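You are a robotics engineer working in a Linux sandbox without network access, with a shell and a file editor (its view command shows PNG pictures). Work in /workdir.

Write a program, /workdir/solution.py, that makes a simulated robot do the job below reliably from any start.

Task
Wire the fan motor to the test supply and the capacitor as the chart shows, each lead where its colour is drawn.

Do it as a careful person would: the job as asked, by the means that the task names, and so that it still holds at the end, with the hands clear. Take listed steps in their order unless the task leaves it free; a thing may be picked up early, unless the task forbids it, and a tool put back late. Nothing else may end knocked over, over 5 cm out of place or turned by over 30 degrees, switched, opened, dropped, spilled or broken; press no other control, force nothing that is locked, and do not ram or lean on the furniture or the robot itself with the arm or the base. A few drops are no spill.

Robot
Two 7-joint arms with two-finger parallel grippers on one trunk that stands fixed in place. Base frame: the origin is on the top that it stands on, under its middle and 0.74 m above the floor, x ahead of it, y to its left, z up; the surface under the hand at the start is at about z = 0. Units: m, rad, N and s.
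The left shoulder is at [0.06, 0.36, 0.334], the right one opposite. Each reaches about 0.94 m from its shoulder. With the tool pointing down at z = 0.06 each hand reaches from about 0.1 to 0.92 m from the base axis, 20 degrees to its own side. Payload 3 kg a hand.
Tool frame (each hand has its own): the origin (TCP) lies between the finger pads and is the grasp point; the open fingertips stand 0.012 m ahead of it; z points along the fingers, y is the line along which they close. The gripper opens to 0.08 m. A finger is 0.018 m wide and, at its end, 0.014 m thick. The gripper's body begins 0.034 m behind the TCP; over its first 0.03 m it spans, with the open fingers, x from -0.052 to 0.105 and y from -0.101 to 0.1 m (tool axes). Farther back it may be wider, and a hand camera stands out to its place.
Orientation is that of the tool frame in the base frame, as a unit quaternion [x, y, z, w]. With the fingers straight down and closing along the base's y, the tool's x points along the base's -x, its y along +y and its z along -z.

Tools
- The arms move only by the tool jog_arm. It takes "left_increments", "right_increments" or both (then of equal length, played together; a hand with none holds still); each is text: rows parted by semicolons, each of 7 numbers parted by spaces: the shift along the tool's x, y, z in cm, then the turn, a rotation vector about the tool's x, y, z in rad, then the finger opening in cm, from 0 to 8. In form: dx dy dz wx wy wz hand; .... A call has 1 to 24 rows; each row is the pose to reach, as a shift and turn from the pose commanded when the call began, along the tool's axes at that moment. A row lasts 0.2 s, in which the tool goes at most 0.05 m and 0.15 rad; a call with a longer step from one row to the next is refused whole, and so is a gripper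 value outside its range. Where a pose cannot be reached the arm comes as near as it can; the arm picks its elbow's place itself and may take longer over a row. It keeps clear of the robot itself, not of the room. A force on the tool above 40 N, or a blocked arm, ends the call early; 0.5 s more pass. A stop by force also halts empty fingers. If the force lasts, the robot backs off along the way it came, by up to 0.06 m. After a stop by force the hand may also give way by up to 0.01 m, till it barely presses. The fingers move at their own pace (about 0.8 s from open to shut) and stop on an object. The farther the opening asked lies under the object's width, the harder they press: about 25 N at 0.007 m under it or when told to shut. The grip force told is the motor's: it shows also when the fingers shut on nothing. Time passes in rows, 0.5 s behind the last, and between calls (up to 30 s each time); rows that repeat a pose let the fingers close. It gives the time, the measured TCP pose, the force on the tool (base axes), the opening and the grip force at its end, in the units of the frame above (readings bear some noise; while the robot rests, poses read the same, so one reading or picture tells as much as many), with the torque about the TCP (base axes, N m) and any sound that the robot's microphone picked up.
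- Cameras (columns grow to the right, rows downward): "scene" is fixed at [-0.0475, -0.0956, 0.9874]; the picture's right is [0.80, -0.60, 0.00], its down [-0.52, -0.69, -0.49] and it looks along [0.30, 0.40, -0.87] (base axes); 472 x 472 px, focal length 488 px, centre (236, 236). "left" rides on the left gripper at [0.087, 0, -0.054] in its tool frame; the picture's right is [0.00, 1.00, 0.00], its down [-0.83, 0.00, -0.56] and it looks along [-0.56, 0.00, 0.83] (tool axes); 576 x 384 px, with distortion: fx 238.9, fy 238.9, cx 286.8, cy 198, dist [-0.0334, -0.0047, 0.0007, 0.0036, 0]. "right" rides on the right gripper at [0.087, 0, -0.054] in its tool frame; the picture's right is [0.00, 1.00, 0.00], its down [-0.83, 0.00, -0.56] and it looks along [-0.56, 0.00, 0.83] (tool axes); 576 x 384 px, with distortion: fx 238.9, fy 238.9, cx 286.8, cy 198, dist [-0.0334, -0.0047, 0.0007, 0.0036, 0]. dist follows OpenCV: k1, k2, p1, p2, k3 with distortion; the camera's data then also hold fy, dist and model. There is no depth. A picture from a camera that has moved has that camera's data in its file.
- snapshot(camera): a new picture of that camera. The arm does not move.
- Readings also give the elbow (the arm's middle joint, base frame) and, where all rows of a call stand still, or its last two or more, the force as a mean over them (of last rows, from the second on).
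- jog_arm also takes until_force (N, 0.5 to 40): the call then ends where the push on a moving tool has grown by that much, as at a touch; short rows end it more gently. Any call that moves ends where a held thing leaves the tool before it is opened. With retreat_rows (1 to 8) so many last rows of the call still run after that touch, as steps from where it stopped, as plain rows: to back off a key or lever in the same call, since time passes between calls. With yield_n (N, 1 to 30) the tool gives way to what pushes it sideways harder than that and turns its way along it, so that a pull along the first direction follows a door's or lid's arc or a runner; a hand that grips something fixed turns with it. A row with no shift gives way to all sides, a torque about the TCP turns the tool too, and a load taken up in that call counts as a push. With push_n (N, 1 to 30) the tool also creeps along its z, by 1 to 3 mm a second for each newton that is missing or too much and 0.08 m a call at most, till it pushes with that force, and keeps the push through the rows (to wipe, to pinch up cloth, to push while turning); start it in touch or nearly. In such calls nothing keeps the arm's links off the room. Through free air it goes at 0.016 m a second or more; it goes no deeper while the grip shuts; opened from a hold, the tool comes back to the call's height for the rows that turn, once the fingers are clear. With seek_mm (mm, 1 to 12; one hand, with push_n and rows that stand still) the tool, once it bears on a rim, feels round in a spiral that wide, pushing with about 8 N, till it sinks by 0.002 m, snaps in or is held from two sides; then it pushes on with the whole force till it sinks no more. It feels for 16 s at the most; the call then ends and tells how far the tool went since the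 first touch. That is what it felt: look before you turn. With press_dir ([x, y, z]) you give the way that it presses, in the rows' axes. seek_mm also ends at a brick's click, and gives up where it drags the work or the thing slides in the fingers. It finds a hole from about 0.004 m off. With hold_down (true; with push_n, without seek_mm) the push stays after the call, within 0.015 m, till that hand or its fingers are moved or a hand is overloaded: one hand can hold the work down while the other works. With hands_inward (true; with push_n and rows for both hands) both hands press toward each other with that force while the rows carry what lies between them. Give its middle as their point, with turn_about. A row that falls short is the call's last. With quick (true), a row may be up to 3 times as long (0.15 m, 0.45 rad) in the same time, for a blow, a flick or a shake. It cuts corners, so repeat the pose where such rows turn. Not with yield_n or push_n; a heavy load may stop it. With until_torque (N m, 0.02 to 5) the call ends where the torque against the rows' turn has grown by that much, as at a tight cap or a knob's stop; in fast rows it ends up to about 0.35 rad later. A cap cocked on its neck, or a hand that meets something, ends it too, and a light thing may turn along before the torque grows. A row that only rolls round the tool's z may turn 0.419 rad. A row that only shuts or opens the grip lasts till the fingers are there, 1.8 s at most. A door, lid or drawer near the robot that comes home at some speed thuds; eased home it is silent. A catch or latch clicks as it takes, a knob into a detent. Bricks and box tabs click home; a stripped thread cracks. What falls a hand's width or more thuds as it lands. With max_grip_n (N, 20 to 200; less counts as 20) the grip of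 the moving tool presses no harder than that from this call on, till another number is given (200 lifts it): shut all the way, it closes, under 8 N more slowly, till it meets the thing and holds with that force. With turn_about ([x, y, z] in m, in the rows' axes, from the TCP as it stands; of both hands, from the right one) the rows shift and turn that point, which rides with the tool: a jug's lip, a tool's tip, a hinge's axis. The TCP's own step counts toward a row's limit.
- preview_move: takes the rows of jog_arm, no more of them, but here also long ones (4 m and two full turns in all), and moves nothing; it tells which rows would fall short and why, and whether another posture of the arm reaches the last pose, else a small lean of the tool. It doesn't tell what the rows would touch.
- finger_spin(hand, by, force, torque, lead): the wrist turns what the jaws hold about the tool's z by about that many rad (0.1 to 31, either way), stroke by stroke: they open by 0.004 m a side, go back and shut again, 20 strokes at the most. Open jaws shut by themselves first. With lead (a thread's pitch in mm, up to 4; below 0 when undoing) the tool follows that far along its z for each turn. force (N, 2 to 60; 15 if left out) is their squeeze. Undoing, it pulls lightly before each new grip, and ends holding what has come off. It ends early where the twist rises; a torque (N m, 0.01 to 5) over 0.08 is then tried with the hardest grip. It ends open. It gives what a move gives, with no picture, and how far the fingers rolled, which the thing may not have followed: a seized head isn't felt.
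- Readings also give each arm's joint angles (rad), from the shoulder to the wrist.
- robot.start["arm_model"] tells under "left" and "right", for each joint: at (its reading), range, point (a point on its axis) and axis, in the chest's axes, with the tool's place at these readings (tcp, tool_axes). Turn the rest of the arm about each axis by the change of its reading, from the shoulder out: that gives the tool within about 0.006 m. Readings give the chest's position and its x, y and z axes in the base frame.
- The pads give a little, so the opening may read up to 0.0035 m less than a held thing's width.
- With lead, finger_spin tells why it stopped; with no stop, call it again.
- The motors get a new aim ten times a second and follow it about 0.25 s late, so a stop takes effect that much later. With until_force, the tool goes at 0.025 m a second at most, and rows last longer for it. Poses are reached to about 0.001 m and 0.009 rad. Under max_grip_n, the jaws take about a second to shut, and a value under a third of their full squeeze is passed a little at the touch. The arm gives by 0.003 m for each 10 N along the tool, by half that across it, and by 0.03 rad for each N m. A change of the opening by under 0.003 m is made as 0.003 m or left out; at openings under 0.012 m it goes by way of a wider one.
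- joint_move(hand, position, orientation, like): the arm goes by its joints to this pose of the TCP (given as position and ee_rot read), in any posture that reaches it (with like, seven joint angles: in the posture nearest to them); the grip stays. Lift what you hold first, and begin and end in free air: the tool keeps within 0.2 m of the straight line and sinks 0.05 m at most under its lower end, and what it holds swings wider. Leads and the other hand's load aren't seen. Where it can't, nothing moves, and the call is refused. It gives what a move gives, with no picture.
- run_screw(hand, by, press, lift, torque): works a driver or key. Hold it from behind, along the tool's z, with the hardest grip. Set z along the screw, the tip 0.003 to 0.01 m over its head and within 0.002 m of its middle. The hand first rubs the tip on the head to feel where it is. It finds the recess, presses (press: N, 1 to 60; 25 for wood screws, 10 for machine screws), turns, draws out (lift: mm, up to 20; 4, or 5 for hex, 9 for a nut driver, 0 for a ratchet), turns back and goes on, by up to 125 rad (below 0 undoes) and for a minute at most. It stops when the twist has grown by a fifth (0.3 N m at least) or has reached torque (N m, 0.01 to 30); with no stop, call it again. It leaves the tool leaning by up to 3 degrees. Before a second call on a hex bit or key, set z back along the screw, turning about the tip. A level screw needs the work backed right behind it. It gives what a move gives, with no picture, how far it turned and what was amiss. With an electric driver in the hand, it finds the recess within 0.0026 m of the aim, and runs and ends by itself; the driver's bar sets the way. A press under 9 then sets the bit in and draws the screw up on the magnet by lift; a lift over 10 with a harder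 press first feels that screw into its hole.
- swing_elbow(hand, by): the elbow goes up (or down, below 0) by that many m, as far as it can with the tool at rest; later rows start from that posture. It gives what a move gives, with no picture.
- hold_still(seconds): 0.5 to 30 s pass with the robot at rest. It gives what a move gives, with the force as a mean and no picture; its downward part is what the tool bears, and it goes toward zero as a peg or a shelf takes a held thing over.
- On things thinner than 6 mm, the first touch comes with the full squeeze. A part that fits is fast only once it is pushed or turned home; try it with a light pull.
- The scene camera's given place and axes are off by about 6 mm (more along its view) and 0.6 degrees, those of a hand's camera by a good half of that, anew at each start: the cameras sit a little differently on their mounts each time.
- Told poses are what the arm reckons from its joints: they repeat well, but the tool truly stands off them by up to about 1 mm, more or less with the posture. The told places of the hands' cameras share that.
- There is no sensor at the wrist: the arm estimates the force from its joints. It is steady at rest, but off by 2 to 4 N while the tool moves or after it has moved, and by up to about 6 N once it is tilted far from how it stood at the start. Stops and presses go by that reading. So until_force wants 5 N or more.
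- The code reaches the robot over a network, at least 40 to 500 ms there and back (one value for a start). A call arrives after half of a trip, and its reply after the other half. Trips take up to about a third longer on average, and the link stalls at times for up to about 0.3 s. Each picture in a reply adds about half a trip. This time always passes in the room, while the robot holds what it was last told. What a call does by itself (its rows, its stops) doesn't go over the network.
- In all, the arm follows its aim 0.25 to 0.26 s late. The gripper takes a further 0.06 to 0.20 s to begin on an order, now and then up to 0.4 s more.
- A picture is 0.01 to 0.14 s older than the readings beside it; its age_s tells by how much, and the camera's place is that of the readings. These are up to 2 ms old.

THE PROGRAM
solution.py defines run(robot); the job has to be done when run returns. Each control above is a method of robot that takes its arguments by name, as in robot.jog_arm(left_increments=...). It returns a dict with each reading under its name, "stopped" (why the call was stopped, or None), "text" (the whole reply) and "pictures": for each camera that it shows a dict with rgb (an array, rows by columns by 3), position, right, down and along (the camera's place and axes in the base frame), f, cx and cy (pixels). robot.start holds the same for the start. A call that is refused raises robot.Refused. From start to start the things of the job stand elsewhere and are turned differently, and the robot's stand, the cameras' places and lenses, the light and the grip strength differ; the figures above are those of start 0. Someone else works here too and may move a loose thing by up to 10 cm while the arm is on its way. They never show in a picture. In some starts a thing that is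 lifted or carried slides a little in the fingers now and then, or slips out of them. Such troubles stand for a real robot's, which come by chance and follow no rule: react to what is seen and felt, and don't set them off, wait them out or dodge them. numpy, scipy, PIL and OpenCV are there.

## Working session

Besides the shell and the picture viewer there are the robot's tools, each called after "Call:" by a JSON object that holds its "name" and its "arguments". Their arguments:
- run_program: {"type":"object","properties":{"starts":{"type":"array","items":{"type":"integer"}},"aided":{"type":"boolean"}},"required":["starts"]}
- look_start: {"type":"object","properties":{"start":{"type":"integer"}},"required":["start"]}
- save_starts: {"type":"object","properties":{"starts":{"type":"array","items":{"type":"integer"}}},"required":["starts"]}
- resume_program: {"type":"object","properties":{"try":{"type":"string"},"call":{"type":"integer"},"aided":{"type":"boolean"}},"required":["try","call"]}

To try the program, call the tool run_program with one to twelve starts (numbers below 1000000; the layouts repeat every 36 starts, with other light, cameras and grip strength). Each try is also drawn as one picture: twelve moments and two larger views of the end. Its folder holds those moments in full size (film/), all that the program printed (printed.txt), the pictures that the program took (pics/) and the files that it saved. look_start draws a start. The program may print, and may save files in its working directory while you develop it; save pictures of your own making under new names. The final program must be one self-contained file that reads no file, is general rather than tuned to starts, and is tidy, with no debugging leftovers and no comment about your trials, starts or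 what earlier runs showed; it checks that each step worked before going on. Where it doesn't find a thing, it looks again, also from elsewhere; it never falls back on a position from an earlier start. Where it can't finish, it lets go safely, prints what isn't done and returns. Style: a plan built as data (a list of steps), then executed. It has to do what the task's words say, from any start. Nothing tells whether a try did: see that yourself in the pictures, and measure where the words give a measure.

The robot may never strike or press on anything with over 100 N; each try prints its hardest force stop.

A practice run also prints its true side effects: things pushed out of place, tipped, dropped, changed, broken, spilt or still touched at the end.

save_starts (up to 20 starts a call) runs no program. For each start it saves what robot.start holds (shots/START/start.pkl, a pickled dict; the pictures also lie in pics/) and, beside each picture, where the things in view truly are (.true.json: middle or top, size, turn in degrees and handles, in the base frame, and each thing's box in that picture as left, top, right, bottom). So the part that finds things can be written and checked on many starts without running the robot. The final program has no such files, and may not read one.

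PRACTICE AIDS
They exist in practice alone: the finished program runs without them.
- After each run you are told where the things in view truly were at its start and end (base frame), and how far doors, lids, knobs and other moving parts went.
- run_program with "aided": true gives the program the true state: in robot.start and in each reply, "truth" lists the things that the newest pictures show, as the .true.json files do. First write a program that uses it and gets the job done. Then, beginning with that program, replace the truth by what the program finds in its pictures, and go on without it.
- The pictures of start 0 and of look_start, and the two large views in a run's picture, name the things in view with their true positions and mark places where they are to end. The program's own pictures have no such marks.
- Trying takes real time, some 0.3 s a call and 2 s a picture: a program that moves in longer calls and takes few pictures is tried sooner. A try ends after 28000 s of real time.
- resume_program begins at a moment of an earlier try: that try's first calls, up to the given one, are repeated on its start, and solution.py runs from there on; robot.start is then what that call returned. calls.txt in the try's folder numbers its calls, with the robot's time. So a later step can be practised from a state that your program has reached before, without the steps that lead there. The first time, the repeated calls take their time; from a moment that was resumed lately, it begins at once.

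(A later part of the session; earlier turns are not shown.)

```bash
cd /workdir && cp -r src bak/src_073 && ls bak | tail -20 && wc -l src/*.py && diff -u bak/src_072/task.py src/task.py; diff -u bak/src_072/motion.py src/motion.py
```

```text
src_039
src_042
src_043
src_044
src_049
src_050
src_054
src_054b
src_054c
src_055
src_056
src_057
src_060
src_061
src_064
src_065
src_066
src_070
src_072
src_073
   270 src/bench.py
   237 src/core.py
   156 src/leads.py
   360 src/motion.py
   118 src/panels.py
   370 src/plan.py
   365 src/task.py
   107 src/vision.py
  1983 total
--- bak/src_072/task.py	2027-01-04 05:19:14.922531210 +0000
+++ src/task.py	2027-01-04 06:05:20.282288532 +0000
@@ -4,7 +4,7 @@
 
 Step = namedtuple("Step", "action socket")
 TRIES = 8
-SMOOTH = 10.0  # where room is short, a plug is moved into the open rather than taken by a route that costs more
+SMOOTH, FAIR = 10.0, 28.0  # a plug is moved into the open rather than taken by a dearer route, if room is short or not
 STILL = np.zeros((8, 3))
 RESTING = 0.006  # how far short of home a plug rests under a light push
 GIVE = 0.00025  # how far the arm gives for each newton
@@ -63,6 +63,8 @@
         self.held = route
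         DEBUG(self, "grip")
         self.check_grip()
+        if body.width(hand) > 0.014 and self.planner.snag(way.plug, pose, WIDE):
+            raise Trouble(f"the fingers caught more than the {colour} plug")
 
     def holding(self):
         way = self.held.take
@@ -75,7 +77,7 @@
             raise Trouble(f"the fingers do not hold the {self.held.take.plug.colour} lead")
 
     def carry(self, path):
-        self.body.sweep(self.held.take.hand, path, 18)
+        self.body.sweep(self.held.take.hand, path)
         self.check_grip()
 
     def release(self, opening, *away):
@@ -144,7 +146,7 @@
         sense = -1 if (jammed - home[0]) @ up > 0 else 1
         steps, gone = 2 + round(abs((jammed - home[0]) @ up) / 0.002), 0
         for way in [sense] * steps + [-sense] * (steps + 3):
-            if -way * up @ body.state[hand + "_ft_force"] < 16:
+            if -way * up @ body.force(hand) < 16:
                 self.press(STILL[:6] + 0.002 * way * up, 14)
                 gone += way
             if body.pose(hand)[0][0] > max(jammed[0] + 0.003, home[0][0] - 0.008):
@@ -175,7 +177,7 @@
     def regrip(self, hand, home):
         """Takes a new grip on a plug whose pin rests in the hole, just short of home."""
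         body = self.body
-        body.jog(hand, [shifted(body.pose(hand), GIVE * min(body.state[hand + "_ft_force"][0], -4) * EX)])
+        body.jog(hand, [shifted(body.pose(hand), GIVE * min(body.force(hand)[0], -4) * EX)])
         body.grip(hand, AJAR)
         behind = shifted(body.pose(hand), (home[0] - body.pose(hand)[0] - RESTING) * EX)
         body.glide(hand, behind, step=0.005, until_force=30)
@@ -265,6 +267,8 @@
             self.planner.failures.append(at_stake.poses[-1])
             if self.held:
                 self.let_go()
+            if self.body.wary:
+                self.body.park(route.take.hand)
             raise
 
     def loose_plugs(self, socket):
@@ -289,7 +293,7 @@
         bench, planner, partner = self.bench, self.planner, self.bench.partner(socket)
         plugs = self.loose_plugs(socket)
         fit = [plug for plug in plugs if partner in bench.seated or bench.leads_the_way(plug) or self.tries > 4]
-        for limit in (SMOOTH, BARRED) if planner.cramped() and self.tries < 4 else (BARRED,):
+        for limit in (SMOOTH if planner.cramped() else FAIR, BARRED) if self.tries < 4 else (BARRED,):
             yield from (planner.route_to_socket(plug, puts, limit) for plug in fit)
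             yield from (planner.route_to_stage(plug, puts, limit) for plug in fit)
         self.tries += 2  # the last resorts use up more tries
--- bak/src_072/motion.py	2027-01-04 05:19:14.922621746 +0000
+++ src/motion.py	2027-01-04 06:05:20.278053671 +0000
@@ -8,6 +8,7 @@
 KEEP_OFF = 0.021  # the gap that the controller keeps between parts of the robot
 PARKED = {"left": np.array([0.7, -0.3, -1.5, 1.6, 0, 1.7, 0]), "right": np.array([0.0, -0.45, 0, 1.9, 0, 1.5, 0])}
 CABLE_LAYER = 0.075  # empty hands travel above the cables
+LOAD = 11.0  # a force beyond this is more than the error of its reading
 BARRED, TOUCHING = 100.0, 3.5
 PART = 8
 
@@ -48,6 +49,9 @@
     def width(self, hand):
         return self.state[hand + "_gripper_width"]
 
+    def force(self, hand):
+        return np.array(self.state[hand + "_ft_force"])
+
     def room(self, points, floor=0.0):
         """How far points are from the bench and what stands on it."""
         boxes = POLE_BASE + self.furniture + self.clutter
@@ -230,6 +234,16 @@
                 path[i] = moved
         return path
 
+    def give_way(self, hand):
+        """Yields to what pulls or pushes the hand, so that no move begins under load; tells whether there was any."""
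+        for count in range(8):
+            if norm(self.force(hand)) < LOAD:
+                break
+            self.wary = True
+            self.jog(hand, [shifted(self.pose(hand), 0.001 * i * unit(self.force(hand))) for i in range(1, 5)])
+            print("DBG give", self.force(hand).round(), self.pose(hand)[0].round(3), self.state["stopped"])
+        return count > 0
+
     def swing(self, hand, q):
         """Goes by the joints to a posture; tells whether the robot took the order."""
         position, axes = self.arms[hand].pose(q)
@@ -246,6 +260,7 @@
 
     def travel(self, hand, goal):
         """Goes round the obstacles to a posture. A leg that the robot refuses is gone in short steps."""
+        self.give_way(hand)
         for _ in range(3):
             begin = self.joints(hand)
             path = self.find_path(hand, begin, goal, 200)
@@ -257,7 +272,7 @@
             for q in path:
                 begin = self.joints(hand)
                 if self.wary or not self.swing(hand, q):
-                    self.sweep(hand, np.linspace(begin, q, int(norm(q - begin) / 0.15) + 2)[1:], 20)
+                    self.sweep(hand, np.linspace(begin, q, int(norm(q - begin) / 0.15) + 2)[1:])
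                 if np.abs(self.joints(hand) - q).max() > 0.4:
                     break
             else:
@@ -266,25 +281,29 @@
         print("DBG noway", hand, self.joints(hand).round(3).tolist(), goal.round(3).tolist(), self.width(hand))
         raise Trouble(f"the {hand} arm found no way")
 
-    def sweep(self, hand, path, force):
+    def sweep(self, hand, path):
         """Takes the tool gently along a path of postures; the arm is set right before it drifts far from them.
         Where that fails, it goes back and takes that part by its joints."""
+        self.give_way(hand)
+        step = 0.003 if self.wary else 0.02
         while len(path):
             begin, part = self.joints(hand), path[:PART]
             poses = [self.arms[hand].pose(q) for q in (begin, *part)]
             drift = np.abs(self.track(hand, begin[None], poses[1:])[0][0] - part).max(1)
             stride = np.abs(np.diff([begin, *part], axis=0))[:, :6].max(1)
             count = max(1, np.cumprod((drift < 0.22) & (stride < 0.25)).sum())
-            there = self.glide(hand, *poses[1:count + 1], until_force=force)
+            there = self.glide(hand, *poses[1:count + 1], step=step)
             reached, path = path[count - 1], path[count:]
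             print("DBG sweep", there, count, drift[count - 1].round(2), (self.joints(hand) - reached).round(2), self.pose(hand)[0].round(3), self.state["stopped"])
-            if self.state["stopped"] and "robot's body" not in self.state["stopped"]:
+            stopped = self.state["stopped"] and "robot's body" not in self.state["stopped"]
+            if self.give_way(hand) or stopped:
+                self.wary = True
                 raise Trouble(f"the {hand} hand was held up on its way")
             astray = np.abs(self.joints(hand) - reached).max()
             if (not there or astray > 0.13) and not self.swing(hand, reached) and astray > 0.4:
                 passed = np.argmin([norm(position - self.pose(hand)[0]) for position, _ in poses[:count]])
-                self.glide(hand, *poses[passed::-1], until_force=force)
-                if not all(self.swing(hand, q) for q in (begin, *part[:count])):
+                self.glide(hand, *poses[passed::-1], step=step)
+                if self.wary or not all(self.swing(hand, q) for q in (begin, *part[:count])):
                     raise Trouble(f"the {hand} arm did not keep to its way")
 
     def park(self, hand):
```

```bash
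cd /workdir && diff -u bak/src_072/plan.py src/plan.py; diff -u bak/src_072/bench.py src/bench.py; diff -u bak/src_072/core.py src/core.py; cat my/t110.py
```

```text
--- bak/src_072/plan.py	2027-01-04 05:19:14.922592174 +0000
+++ src/plan.py	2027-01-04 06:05:20.281365647 +0000
@@ -161,13 +161,19 @@
         return [way._replace(via=self.approach(socket)) for way in ways]
 
     def snag(self, plug, pose, opening):
-        """A cost for cables that lie where the fingers come down."""
-        across = pose[1][:2, 1]
+        """A cost for cables that lie where the fingers come down, and for other plugs that would get between them."""
+        def offsets(points):
+            x, y = pose[1][:2, 1]
+            return np.abs((points[:, :2] - pose[0][:2]) @ [[-y, x], [x, y]]).T
+
         cost = 0
         for lead in self.bench.loose:
-            along, aside = np.abs((lead.cable[:, :2] - pose[0][:2]) @ [[-across[1], across[0]], across]).T
+            along, aside = offsets(lead.cable)
             foreign = aside >= 0.008 * (lead.colour == plug.colour)
             cost += 3 * ((along < 0.015) & (aside < opening / 2 + 0.016) & foreign).any()
+        for lead in self.bench.bystanders:
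+            along, aside = offsets(place(lead.spot, np.linspace((-BODY - BOOT / 2, 0), (PIN, 0), 9)))
+            cost += 30 * ((along < 0.011) & (aside < opening / 2 + 0.003)).any()
         return cost
 
     def ways_to_plug(self, plug, grips, skews=(0.0,)):
@@ -254,12 +260,23 @@
         marks = np.interp(np.linspace(0, effort[-1], int(effort[-1]) + 3), effort, numbers)
         return [grasp(between(*frames[int(mark):int(mark) + 2], mark % 1), hold) for mark in marks]
 
+    def strangles(self, plug, frames):
+        """Whether a plug that passes through frames winds its half seated lead into a loop and draws that tight."""
+        anchor = self.bench.anchor(plug.colour)
+        if anchor is None:
+            return False
+        spans = np.array([(origin - anchor) @ axes for origin, axes in frames]) - (BODY + BOOT) * EX
+        winding = np.abs(np.unwrap(np.r_[-0.6 * curl(plug), np.arctan2(spans[:, 1], spans[:, 0])]))[1:]
+        return ((winding > max(winding[0], PI) + 0.5) & (norm(spans) > 0.2)).any()
+
     def join(self, take, put):
         """The route by a way to take a plug and a way to set it."""
         body, hand = self.body, take.hand
         self.bench.set_clutter(take.plug)
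         begin, end = between(*take.poses, 0.55), between(*put.poses[:2], 0.55 if put.plug else 0.2)
         carried = self.carrying(begin, put.via, end, take.hold)
+        if self.strangles(take.plug, [held_frame(pose, take.hold) for pose in carried]):
+            return Route(take, put, None, np.inf)
         poses = take.poses + carried + put.poses[1:] + put.poses[:1]
         free = np.pad(np.ones(len(carried) - 2, bool), (3, len(put.poses) + 1))
         with body.alone(hand):
--- bak/src_072/bench.py	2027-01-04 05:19:14.922502852 +0000
+++ src/bench.py	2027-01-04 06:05:20.282034578 +0000
@@ -67,7 +67,7 @@
         self.sightings = []
         self.panels = None
         self.chart = None
-        self.loose = []
+        self.loose, self.bystanders = [], []
         self.taken = 0
         self.moved = {}
         self.seated = set()
@@ -106,11 +106,11 @@
 
     def set_clutter(self, *targets):
         """Counts all plugs but the targets as obstacles."""
+        self.bystanders = [plug for plug in self.loose if all(plug is not target for target in targets)]
         self.body.clutter = (
             [Box((-BODY - BOOT - 0.01, -0.008, -0.008), (0, 0.008, 0.008), self.mouth(socket), round_about=0)
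              for socket in self.seated]
-            + [Box((-BODY - BOOT / 2, -HALF, -HALF), (0, HALF, HALF), *lying(plug.spot))
-               for plug in self.loose if all(plug is not target for target in targets)])
+            + [Box((-BODY - BOOT / 2, -HALF, -HALF), (0, HALF, HALF), *lying(plug.spot)) for plug in self.bystanders])
 
     def picture(self, hand):
         return View(self.body.robot.snapshot(camera=hand)["pictures"][hand], self.mounts[hand])
exec(open('/workdir/my/t30.py').read().split("def best")[0]); P=builtins.print
def seen(j,run,name):
    v=View(load(f'/workdir/runs/{run}/pics/{name}.png')); m=colour_maps(v)
    return [Plug(c,s,trace_cable(v,m[c],s),0) for c in ('yellow','blue') for s,_ in find_plugs(v,m,c,lambda p:np.zeros(len(p),bool),.65)[:j.bench.due(c)]]
f=lambda s:f'({s[0]:.3f},{s[1]:.3f},{np.degrees(wrap(s[2])):.0f})'
def one(a):
    run,name,s,*seated=a.split(); j=fake_job(int(run.split('start')[1])%36); b=j.bench; b.seated=set(seated); b.loose=seen(j,run,name); t=time.time()
    b.search=b.plugs; o=[a,[(p.colour,f(p.spot),len(p.cable),round(curl(p),1)) for p in b.loose]]
    r=next(filter(None,j.routes(s,j.planner.ways_to_socket(s))),None)
    return o+[r and (f(r.take.plug.spot),desc(r),r.take.hold.back,r.take.hold.site,r.put.plug and f(r.put.plug.spot)),round(time.time()-t)]
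if __name__=='__main__':
    with Pool(2) as p:
        for o in p.imap(one,sys.argv[1:]): P(*o,flush=True)
```

```bash
cd /workdir && cat src/task.py
```

```text
# ---------------------------------------------------------------- the job

Step = namedtuple("Step", "action socket")
TRIES = 8
SMOOTH, FAIR = 10.0, 28.0  # a plug is moved into the open rather than taken by a dearer route, if room is short or not
STILL = np.zeros((8, 3))
RESTING = 0.006  # how far short of home a plug rests under a light push
GIVE = 0.00025  # how far the arm gives for each newton
PATIENCE = 3000  # seconds after which nothing new is begun


class Job:
    def __init__(self, robot):
        self.body = Body(robot)
        self.bench = Bench(self.body)
        self.planner = Planner(self.body, self.bench)
        self.held, self.leading, self.tries = None, False, 0
        self.offset = np.zeros(3)

    def aim(self, way):
        """Looks at what is to be taken from close by; gives the pose that takes it."""
        bench, hold, (colour, spot, _, _) = self.bench, way.hold, way.plug
        view = bench.picture(way.hand)
        bench.note(way.hand, view)
        if hold.site:
            expected = np.r_[place(spot, np.array([hold.site]))[0, :2], spot[2] + hold.site[2]]
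            found, sure = fit_cable(view, colour_maps(view)[colour], expected)
        else:
            expected = spot
            yaws = spot[2] + np.arange(-3, 4) * 0.12
            found, sure = fit_plug(view, colour_maps(view), colour, middle_of(spot)[:2], yaws, 0.014)
            bench.set_clutter(min(bench.plugs(colour), key=lambda seen: norm(seen.spot[:2] - found[:2]), default=None))
        print("DBG aim", ((found - expected) * [1000, 1000, 57]).round(1), round(sure, 2))
        if sure < 0.45:
            bench.loose = [plug for plug in bench.loose if plug is not way.plug]
            raise Trouble(f"the {colour} lead is not where it was")
        (position, axes), spin = way.poses[1], turn(2, found[2] - expected[2])
        return lying(found)[0] + spin @ (position - lying(expected)[0]), spin @ axes

    def take(self, route):
        """Takes a plug or its cable off the bench."""
        body, bench, way = self.body, self.bench, route.take
        hand, colour = way.hand, way.plug.colour
        bench.set_clutter()
        body.go(hand, route.path[0])
        body.grip(hand, way.opening)
        pose = self.aim(way)
        above = shifted(pose, 0.35 * (way.poses[0][0] - way.poses[1][0]))
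        own, room = body.tool_clearance([above, pose], way.opening)
        if min(own.min(), room.min()) < -0.002:
            raise Trouble(f"there is no room to take the {colour} lead")
        bench.taken += 1
        if body.glide(hand, above):
            body.glide(hand, pose, step=0.005, until_force=12)
        self.offset = (body.pose(hand)[0] - pose[0]) @ pose[1]
        if norm(self.offset) > 0.0045:
            print("DBG down", (self.offset * 1000).round(1), body.state[hand + "_ft_force"], body.state["stopped"])
            body.glide(hand, way.poses[0], until_force=30)
            raise Trouble(f"the fingers did not get down to the {colour} lead")
        body.grip(hand, 0)
        self.held = route
        DEBUG(self, "grip")
        self.check_grip()
        if body.width(hand) > 0.014 and self.planner.snag(way.plug, pose, WIDE):
            raise Trouble(f"the fingers caught more than the {colour} plug")

    def holding(self):
        way = self.held.take
        width = self.body.width(way.hand)
        return 0.001 < width < 0.007 if way.hold.back <= 0 else 0.0105 < width < 0.0185

    def check_grip(self):
        if not self.holding():
            print("DBG width", self.body.width(self.held.take.hand))
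            raise Trouble(f"the fingers do not hold the {self.held.take.plug.colour} lead")

    def carry(self, path):
        self.body.sweep(self.held.take.hand, path)
        self.check_grip()

    def release(self, opening, *away):
        hand = self.held.take.hand
        self.body.grip(hand, opening)
        self.held = None
        self.body.glide(hand, *away, until_force=25)

    def lay(self, way):
        """Lays what is held on the bench, and looks how it came to lie."""
        bench, plug = self.bench, self.held.take.plug
        if self.body.glide(way.hand, between(*way.poses, 0.7)):
            self.body.glide(way.hand, between(*way.poses, 0.98), step=0.005, until_force=10)
        bench.moved[plug.colour] = way.plug.spot, self.leading
        bench.loose = [known for known in bench.loose if known is not plug] + [way.plug]
        self.release(WIDE, way.poses[0])
        bench.note(way.hand, bench.picture(way.hand))

    def bear(self, shifts, force, **options):
        """Pushes the held plug toward the panel, while the hand makes small shifts."""
        body, hand = self.body, self.held.take.hand
        pose = body.pose(hand)
        poses = [shifted(pose, shift) for shift in shifts]
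        body.jog(hand, poses, push_n=force, press_dir=(EX @ pose[1]).tolist(), **options)
        DEBUG(self, f"press{force}")

    def press(self, shifts, force, **options):
        """Pushes only a plug that has not yet snapped in."""
        if not self.body.snapped:
            self.bear(shifts, force, **options)

    def shove(self, hand, step, force):
        """Adds to a full push for a moment; a stop at the robot's force limit is no knock here."""
        body = self.body
        if not body.snapped:
            kept, body.knocks = (body.knocks, body.wary), 0
            body.glide(hand, shifted(body.pose(hand), 0.006 * EX), step=step, until_force=force)
            body.knocks, body.wary = kept
            DEBUG(self, f"pressS{force}")

    def find_hole(self, hand, before, home, up):
        """Feels for the hole with a light push, if need be a little lower and higher; tells whether the pin sank in."""
        body = self.body
        for rise in (0, -0.006, 0.005):
            starts = [shifted(before, rise * up - back * EX) for back in (0, 0.004, -0.002)]
            if any(body.glide(hand, start, step=0.005, until_force=14) for start in starts):
                self.check_grip()
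                DEBUG(self, "before")
                self.press(STILL[:3], 12, seek_mm=4)
                short = (home[0] - body.pose(hand)[0])[0]
                if body.snapped or "sank" in (body.state["stopped"] or "") or short < 0.009:
                    return short > -0.004
                self.pull_out(hand, before)
        return False

    def pull_out(self, hand, before):
        body = self.body
        for _ in range(2):
            pose = body.pose(hand)
            body.jog(hand, [shifted(pose, (before[0] - pose[0]) * EX * i / 8) for i in range(1, 9)])

    def lever(self, hand, home, up):
        """A plug that sits askew in the fingers jams in the hole's mouth; it is levered straight till it slides on."""
        body = self.body
        jammed = body.pose(hand)[0]
        sense = -1 if (jammed - home[0]) @ up > 0 else 1
        steps, gone = 2 + round(abs((jammed - home[0]) @ up) / 0.002), 0
        for way in [sense] * steps + [-sense] * (steps + 3):
            if -way * up @ body.force(hand) < 16:
                self.press(STILL[:6] + 0.002 * way * up, 14)
                gone += way
            if body.pose(hand)[0][0] > max(jammed[0] + 0.003, home[0][0] - 0.008):
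                return
        self.press(STILL[:6] - 0.002 * gone * up, 14)

    def push_home(self, hand, home, up):
        """Pushes till the plug snaps in: steadily, then harder, then with a wiggle. A grip that slides is renewed."""
        def jammed(short):
            offset = self.body.pose(hand)[0] - home[0]
            return offset[0] < -short or abs(offset @ up) > 0.0035

        phases = np.linspace(0, 2 * PI, 21)[1:, None]
        wiggle = 0.0012 * (np.sin(phases) * up + np.sin(2 * phases) * np.cross(up, EX))
        for short, harder in ((0.008, (0.0003, 8)), (0.002, (0.0015, 14))):
            self.press(STILL, 28)
            if jammed(short):
                self.lever(hand, home, up)
            self.press(STILL, 28)
            deep = not jammed(0.009)
            for push in (partial(self.shove, hand, *harder), partial(self.press, wiggle, 30)):
                push()
                if not self.body.snapped and self.body.pose(hand)[0][0] > home[0][0] - 0.0015:
                    if not deep:
                        return
                    self.regrip(hand, home)

    def regrip(self, hand, home):
        """Takes a new grip on a plug whose pin rests in the hole, just short of home."""
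        body = self.body
        body.jog(hand, [shifted(body.pose(hand), GIVE * min(body.force(hand)[0], -4) * EX)])
        body.grip(hand, AJAR)
        behind = shifted(body.pose(hand), (home[0] - body.pose(hand)[0] - RESTING) * EX)
        body.glide(hand, behind, step=0.005, until_force=30)
        body.grip(hand, 0)
        DEBUG(self, "pressR")
        self.check_grip()

    def enter_by_stages(self, ahead, hand, before, home, up):
        """Sets the pin in the hole with a grip that is too far ahead for the last push, then moves the grip back.
        The hand may meet the panel on the way, so it creeps, and feels for the hole only if that fails."""
        def depth():
            return PIN + (body.pose(hand)[0] - seated[0])[0]

        body, seated = self.body, shifted(home, ahead * EX)
        if body.glide(hand, before, step=0.005, until_force=14):
            self.check_grip()
            DEBUG(self, "before")
            body.glide(hand, shifted(seated, -RESTING * EX), step=0.001, until_force=12)
            DEBUG(self, "pressC")
        if norm(seated[0] - body.pose(hand)[0]) > 0.009 and not self.find_hole(hand, before, seated, up):
            return False
        if depth() < 0.008:
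            self.lever(hand, shifted(seated, -0.002 * EX), up)
        if depth() < 0.0065:
            return False
        self.regrip(hand, shifted(body.pose(hand), (RESTING - ahead) * EX))
        return True

    def push_in(self, socket, way):
        """Seats the held plug and lets go of it."""
        body, hand = self.body, way.hand
        gate, before, home = (shifted(pose, pose[1] @ self.offset) for pose in way.poses)
        up, body.snapped = held_frame(home, way.hold)[1][:, 2], False
        DEBUG(self, home)
        ahead = (self.bench.mouth(socket) - held_frame(way.poses[2], way.hold)[0])[0]
        enter = partial(self.enter_by_stages, ahead) if ahead > 0.001 else self.find_hole
        if enter(hand, before, home, up):
            self.push_home(hand, home, up)
            if not body.snapped:
                self.pull_out(hand, before)
            if not self.holding():
                self.regrip(hand, home)
                self.push_home(hand, home, up)
        if not body.snapped:
            self.pull_out(hand, before)
            body.glide(hand, before, gate, step=0.005, until_force=20)
            raise Trouble(f"the plug did not snap into {socket}")
        self.bench.seated.add(socket)
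        self.bear(STILL[:6], 15)
        body.glide(hand, shifted(body.pose(hand), -0.002 * EX))
        DEBUG(self, "pressE")
        pose = body.pose(hand)
        self.release(AJAR, withdrawn(pose, 0.012), shifted(pose, gate[0] - before[0] - 0.008 * EX))
        body.glide(hand, shifted(body.pose(hand), 0.05 * EZ))

    def let_go(self):
        """Lays what the hand still holds back where it came from, or else on what is under it."""
        body, (way, _, path, _) = self.body, self.held
        try:
            self.check_grip()
            passed = norm(body.arms[way.hand].pose(path)[0] - body.pose(way.hand)[0]).argmin()
            self.carry(path[max(passed, 1):0:-1])
            self.lay(way)
        except Trouble:
            pose = body.pose(way.hand)
            if self.holding():
                body.glide(way.hand, shifted(pose, (0.02 - pose[0][2]) * EZ), step=0.005, until_force=10)
            self.release(OPEN, shifted(pose, max(0.075 - pose[0][2], 0) * EZ))

    def move(self, route, socket=None):
        """Takes a plug along a route; a pose at which that goes wrong is shunned from then on."""
        bench, plug = self.bench, route.take.plug
        at_stake, self.leading = route.take, bench.leads_the_way(plug)
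        try:
            self.take(route)
            at_stake = route.put
            if route.put.via:
                bench.loose = [known for known in bench.loose if known.colour != plug.colour]
                bench.moved.pop(plug.colour, None)
            self.carry(route.path[1:])
            if route.put.plug:
                self.planner.staged.append(route.put.plug.spot)
                self.lay(route.put)
            else:
                self.push_in(socket, route.put)
        except Trouble:
            self.planner.failures.append(at_stake.poses[-1])
            if self.held:
                self.let_go()
            if self.body.wary:
                self.body.park(route.take.hand)
            raise

    def loose_plugs(self, socket):
        """The plugs that may go into a socket, the one that should first."""
        return sorted(self.bench.search(self.bench.chart[socket]), key=self.bench.leads_the_way, reverse=True)

    def put_aside(self, socket):
        """Gets this socket's lead off the strip before the panels, where another lead is to be laid out first."""
        plugs = self.loose_plugs(socket)
        face = self.bench.panels[MOTOR, 0]
        clear = all(plug.spot[0] > face - 0.02 and (plug.cable[:, 0] > face - 0.08).all() for plug in plugs)
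        if clear or self.bench.partner(socket) in self.bench.seated:
            return True
        routes = (self.planner.route_aside(plug, PANEL_OF[self.bench.partner(socket)]) for plug in plugs)
        route = next(filter(None, routes), None)
        if route:
            self.move(route)
        return True

    def routes(self, socket, puts):
        """What can be done toward seating a plug, the most direct first. After some tries either plug will do."""
        bench, planner, partner = self.bench, self.planner, self.bench.partner(socket)
        plugs = self.loose_plugs(socket)
        fit = [plug for plug in plugs if partner in bench.seated or bench.leads_the_way(plug) or self.tries > 4]
        for limit in (SMOOTH if planner.cramped() else FAIR, BARRED) if self.tries < 4 else (BARRED,):
            yield from (planner.route_to_socket(plug, puts, limit) for plug in fit)
            yield from (planner.route_to_stage(plug, puts, limit) for plug in fit)
        self.tries += 2  # the last resorts use up more tries
        yield from (planner.route_aside(plug, PANEL_OF[partner]) for plug in plugs if partner not in bench.seated)
        yield from (planner.route_to_stage(plug, puts) for plug in plugs[len(fit):])

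    def plug_in(self, socket):
        """Seats a plug of the charted colour; one that lies awkwardly is first moved into the open."""
        bench = self.bench
        if PANEL_OF[socket] != MOTOR and bench.partner(socket) not in bench.seated:
            return True
        puts = self.planner.ways_to_socket(socket)
        if not puts:
            print(f"no hand can get at {socket}")
            return True
        route = next(filter(None, self.routes(socket, puts)), None)
        if not route:
            bench.taken += 1
            raise Trouble(f"there is no way to take the {bench.chart[socket]} lead to {socket}")
        self.move(route, socket)
        return socket in bench.seated

    def work_off(self, step):
        self.planner.failures, self.planner.staged, self.tries = [], [], 0
        while self.tries < TRIES and step.socket not in self.bench.seated and self.body.state["time_s"] < PATIENCE:
            self.tries += 1
            try:
                if step.action(self, step.socket):
                    return
            except Trouble as why:
                print(why)

    def stand_clear(self):
        with suppress(Trouble, Stuck):
            if self.held:
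                self.let_go()
        for hand in HANDS:
            with suppress(Trouble, Stuck):
                self.body.park(hand)


def make_plan(bench):
    """Lead by lead, the motor's end first; of two leads on one side the later one is put aside before."""
    plan = []
    for first, second in (("LINK", "START"), ("COMMON", "MAIN")):
        plan.append(Step(Job.put_aside, second))
        plan += [Step(Job.plug_in, end) for socket in (first, second) for end in (socket, bench.partner(socket))]
    return plan


def run(robot):
    job = Job(robot)
    bench = job.bench
    try:
        bench.survey()
        bench.read_chart()
        DEBUG(job, "survey")
        for _ in range(2):
            for step in make_plan(bench):
                job.work_off(step)
            bench.inspect()
            if bench.seated == set(NAMES):
                break
    except (Trouble, Stuck) as why:
        print(why)
    job.stand_clear()
    DEBUG(job, "end")
    missing = [socket for socket in NAMES if socket not in bench.seated]
    print("Not wired: " + ", ".join(missing) if missing else "All four leads are plugged in as the chart shows.")
```

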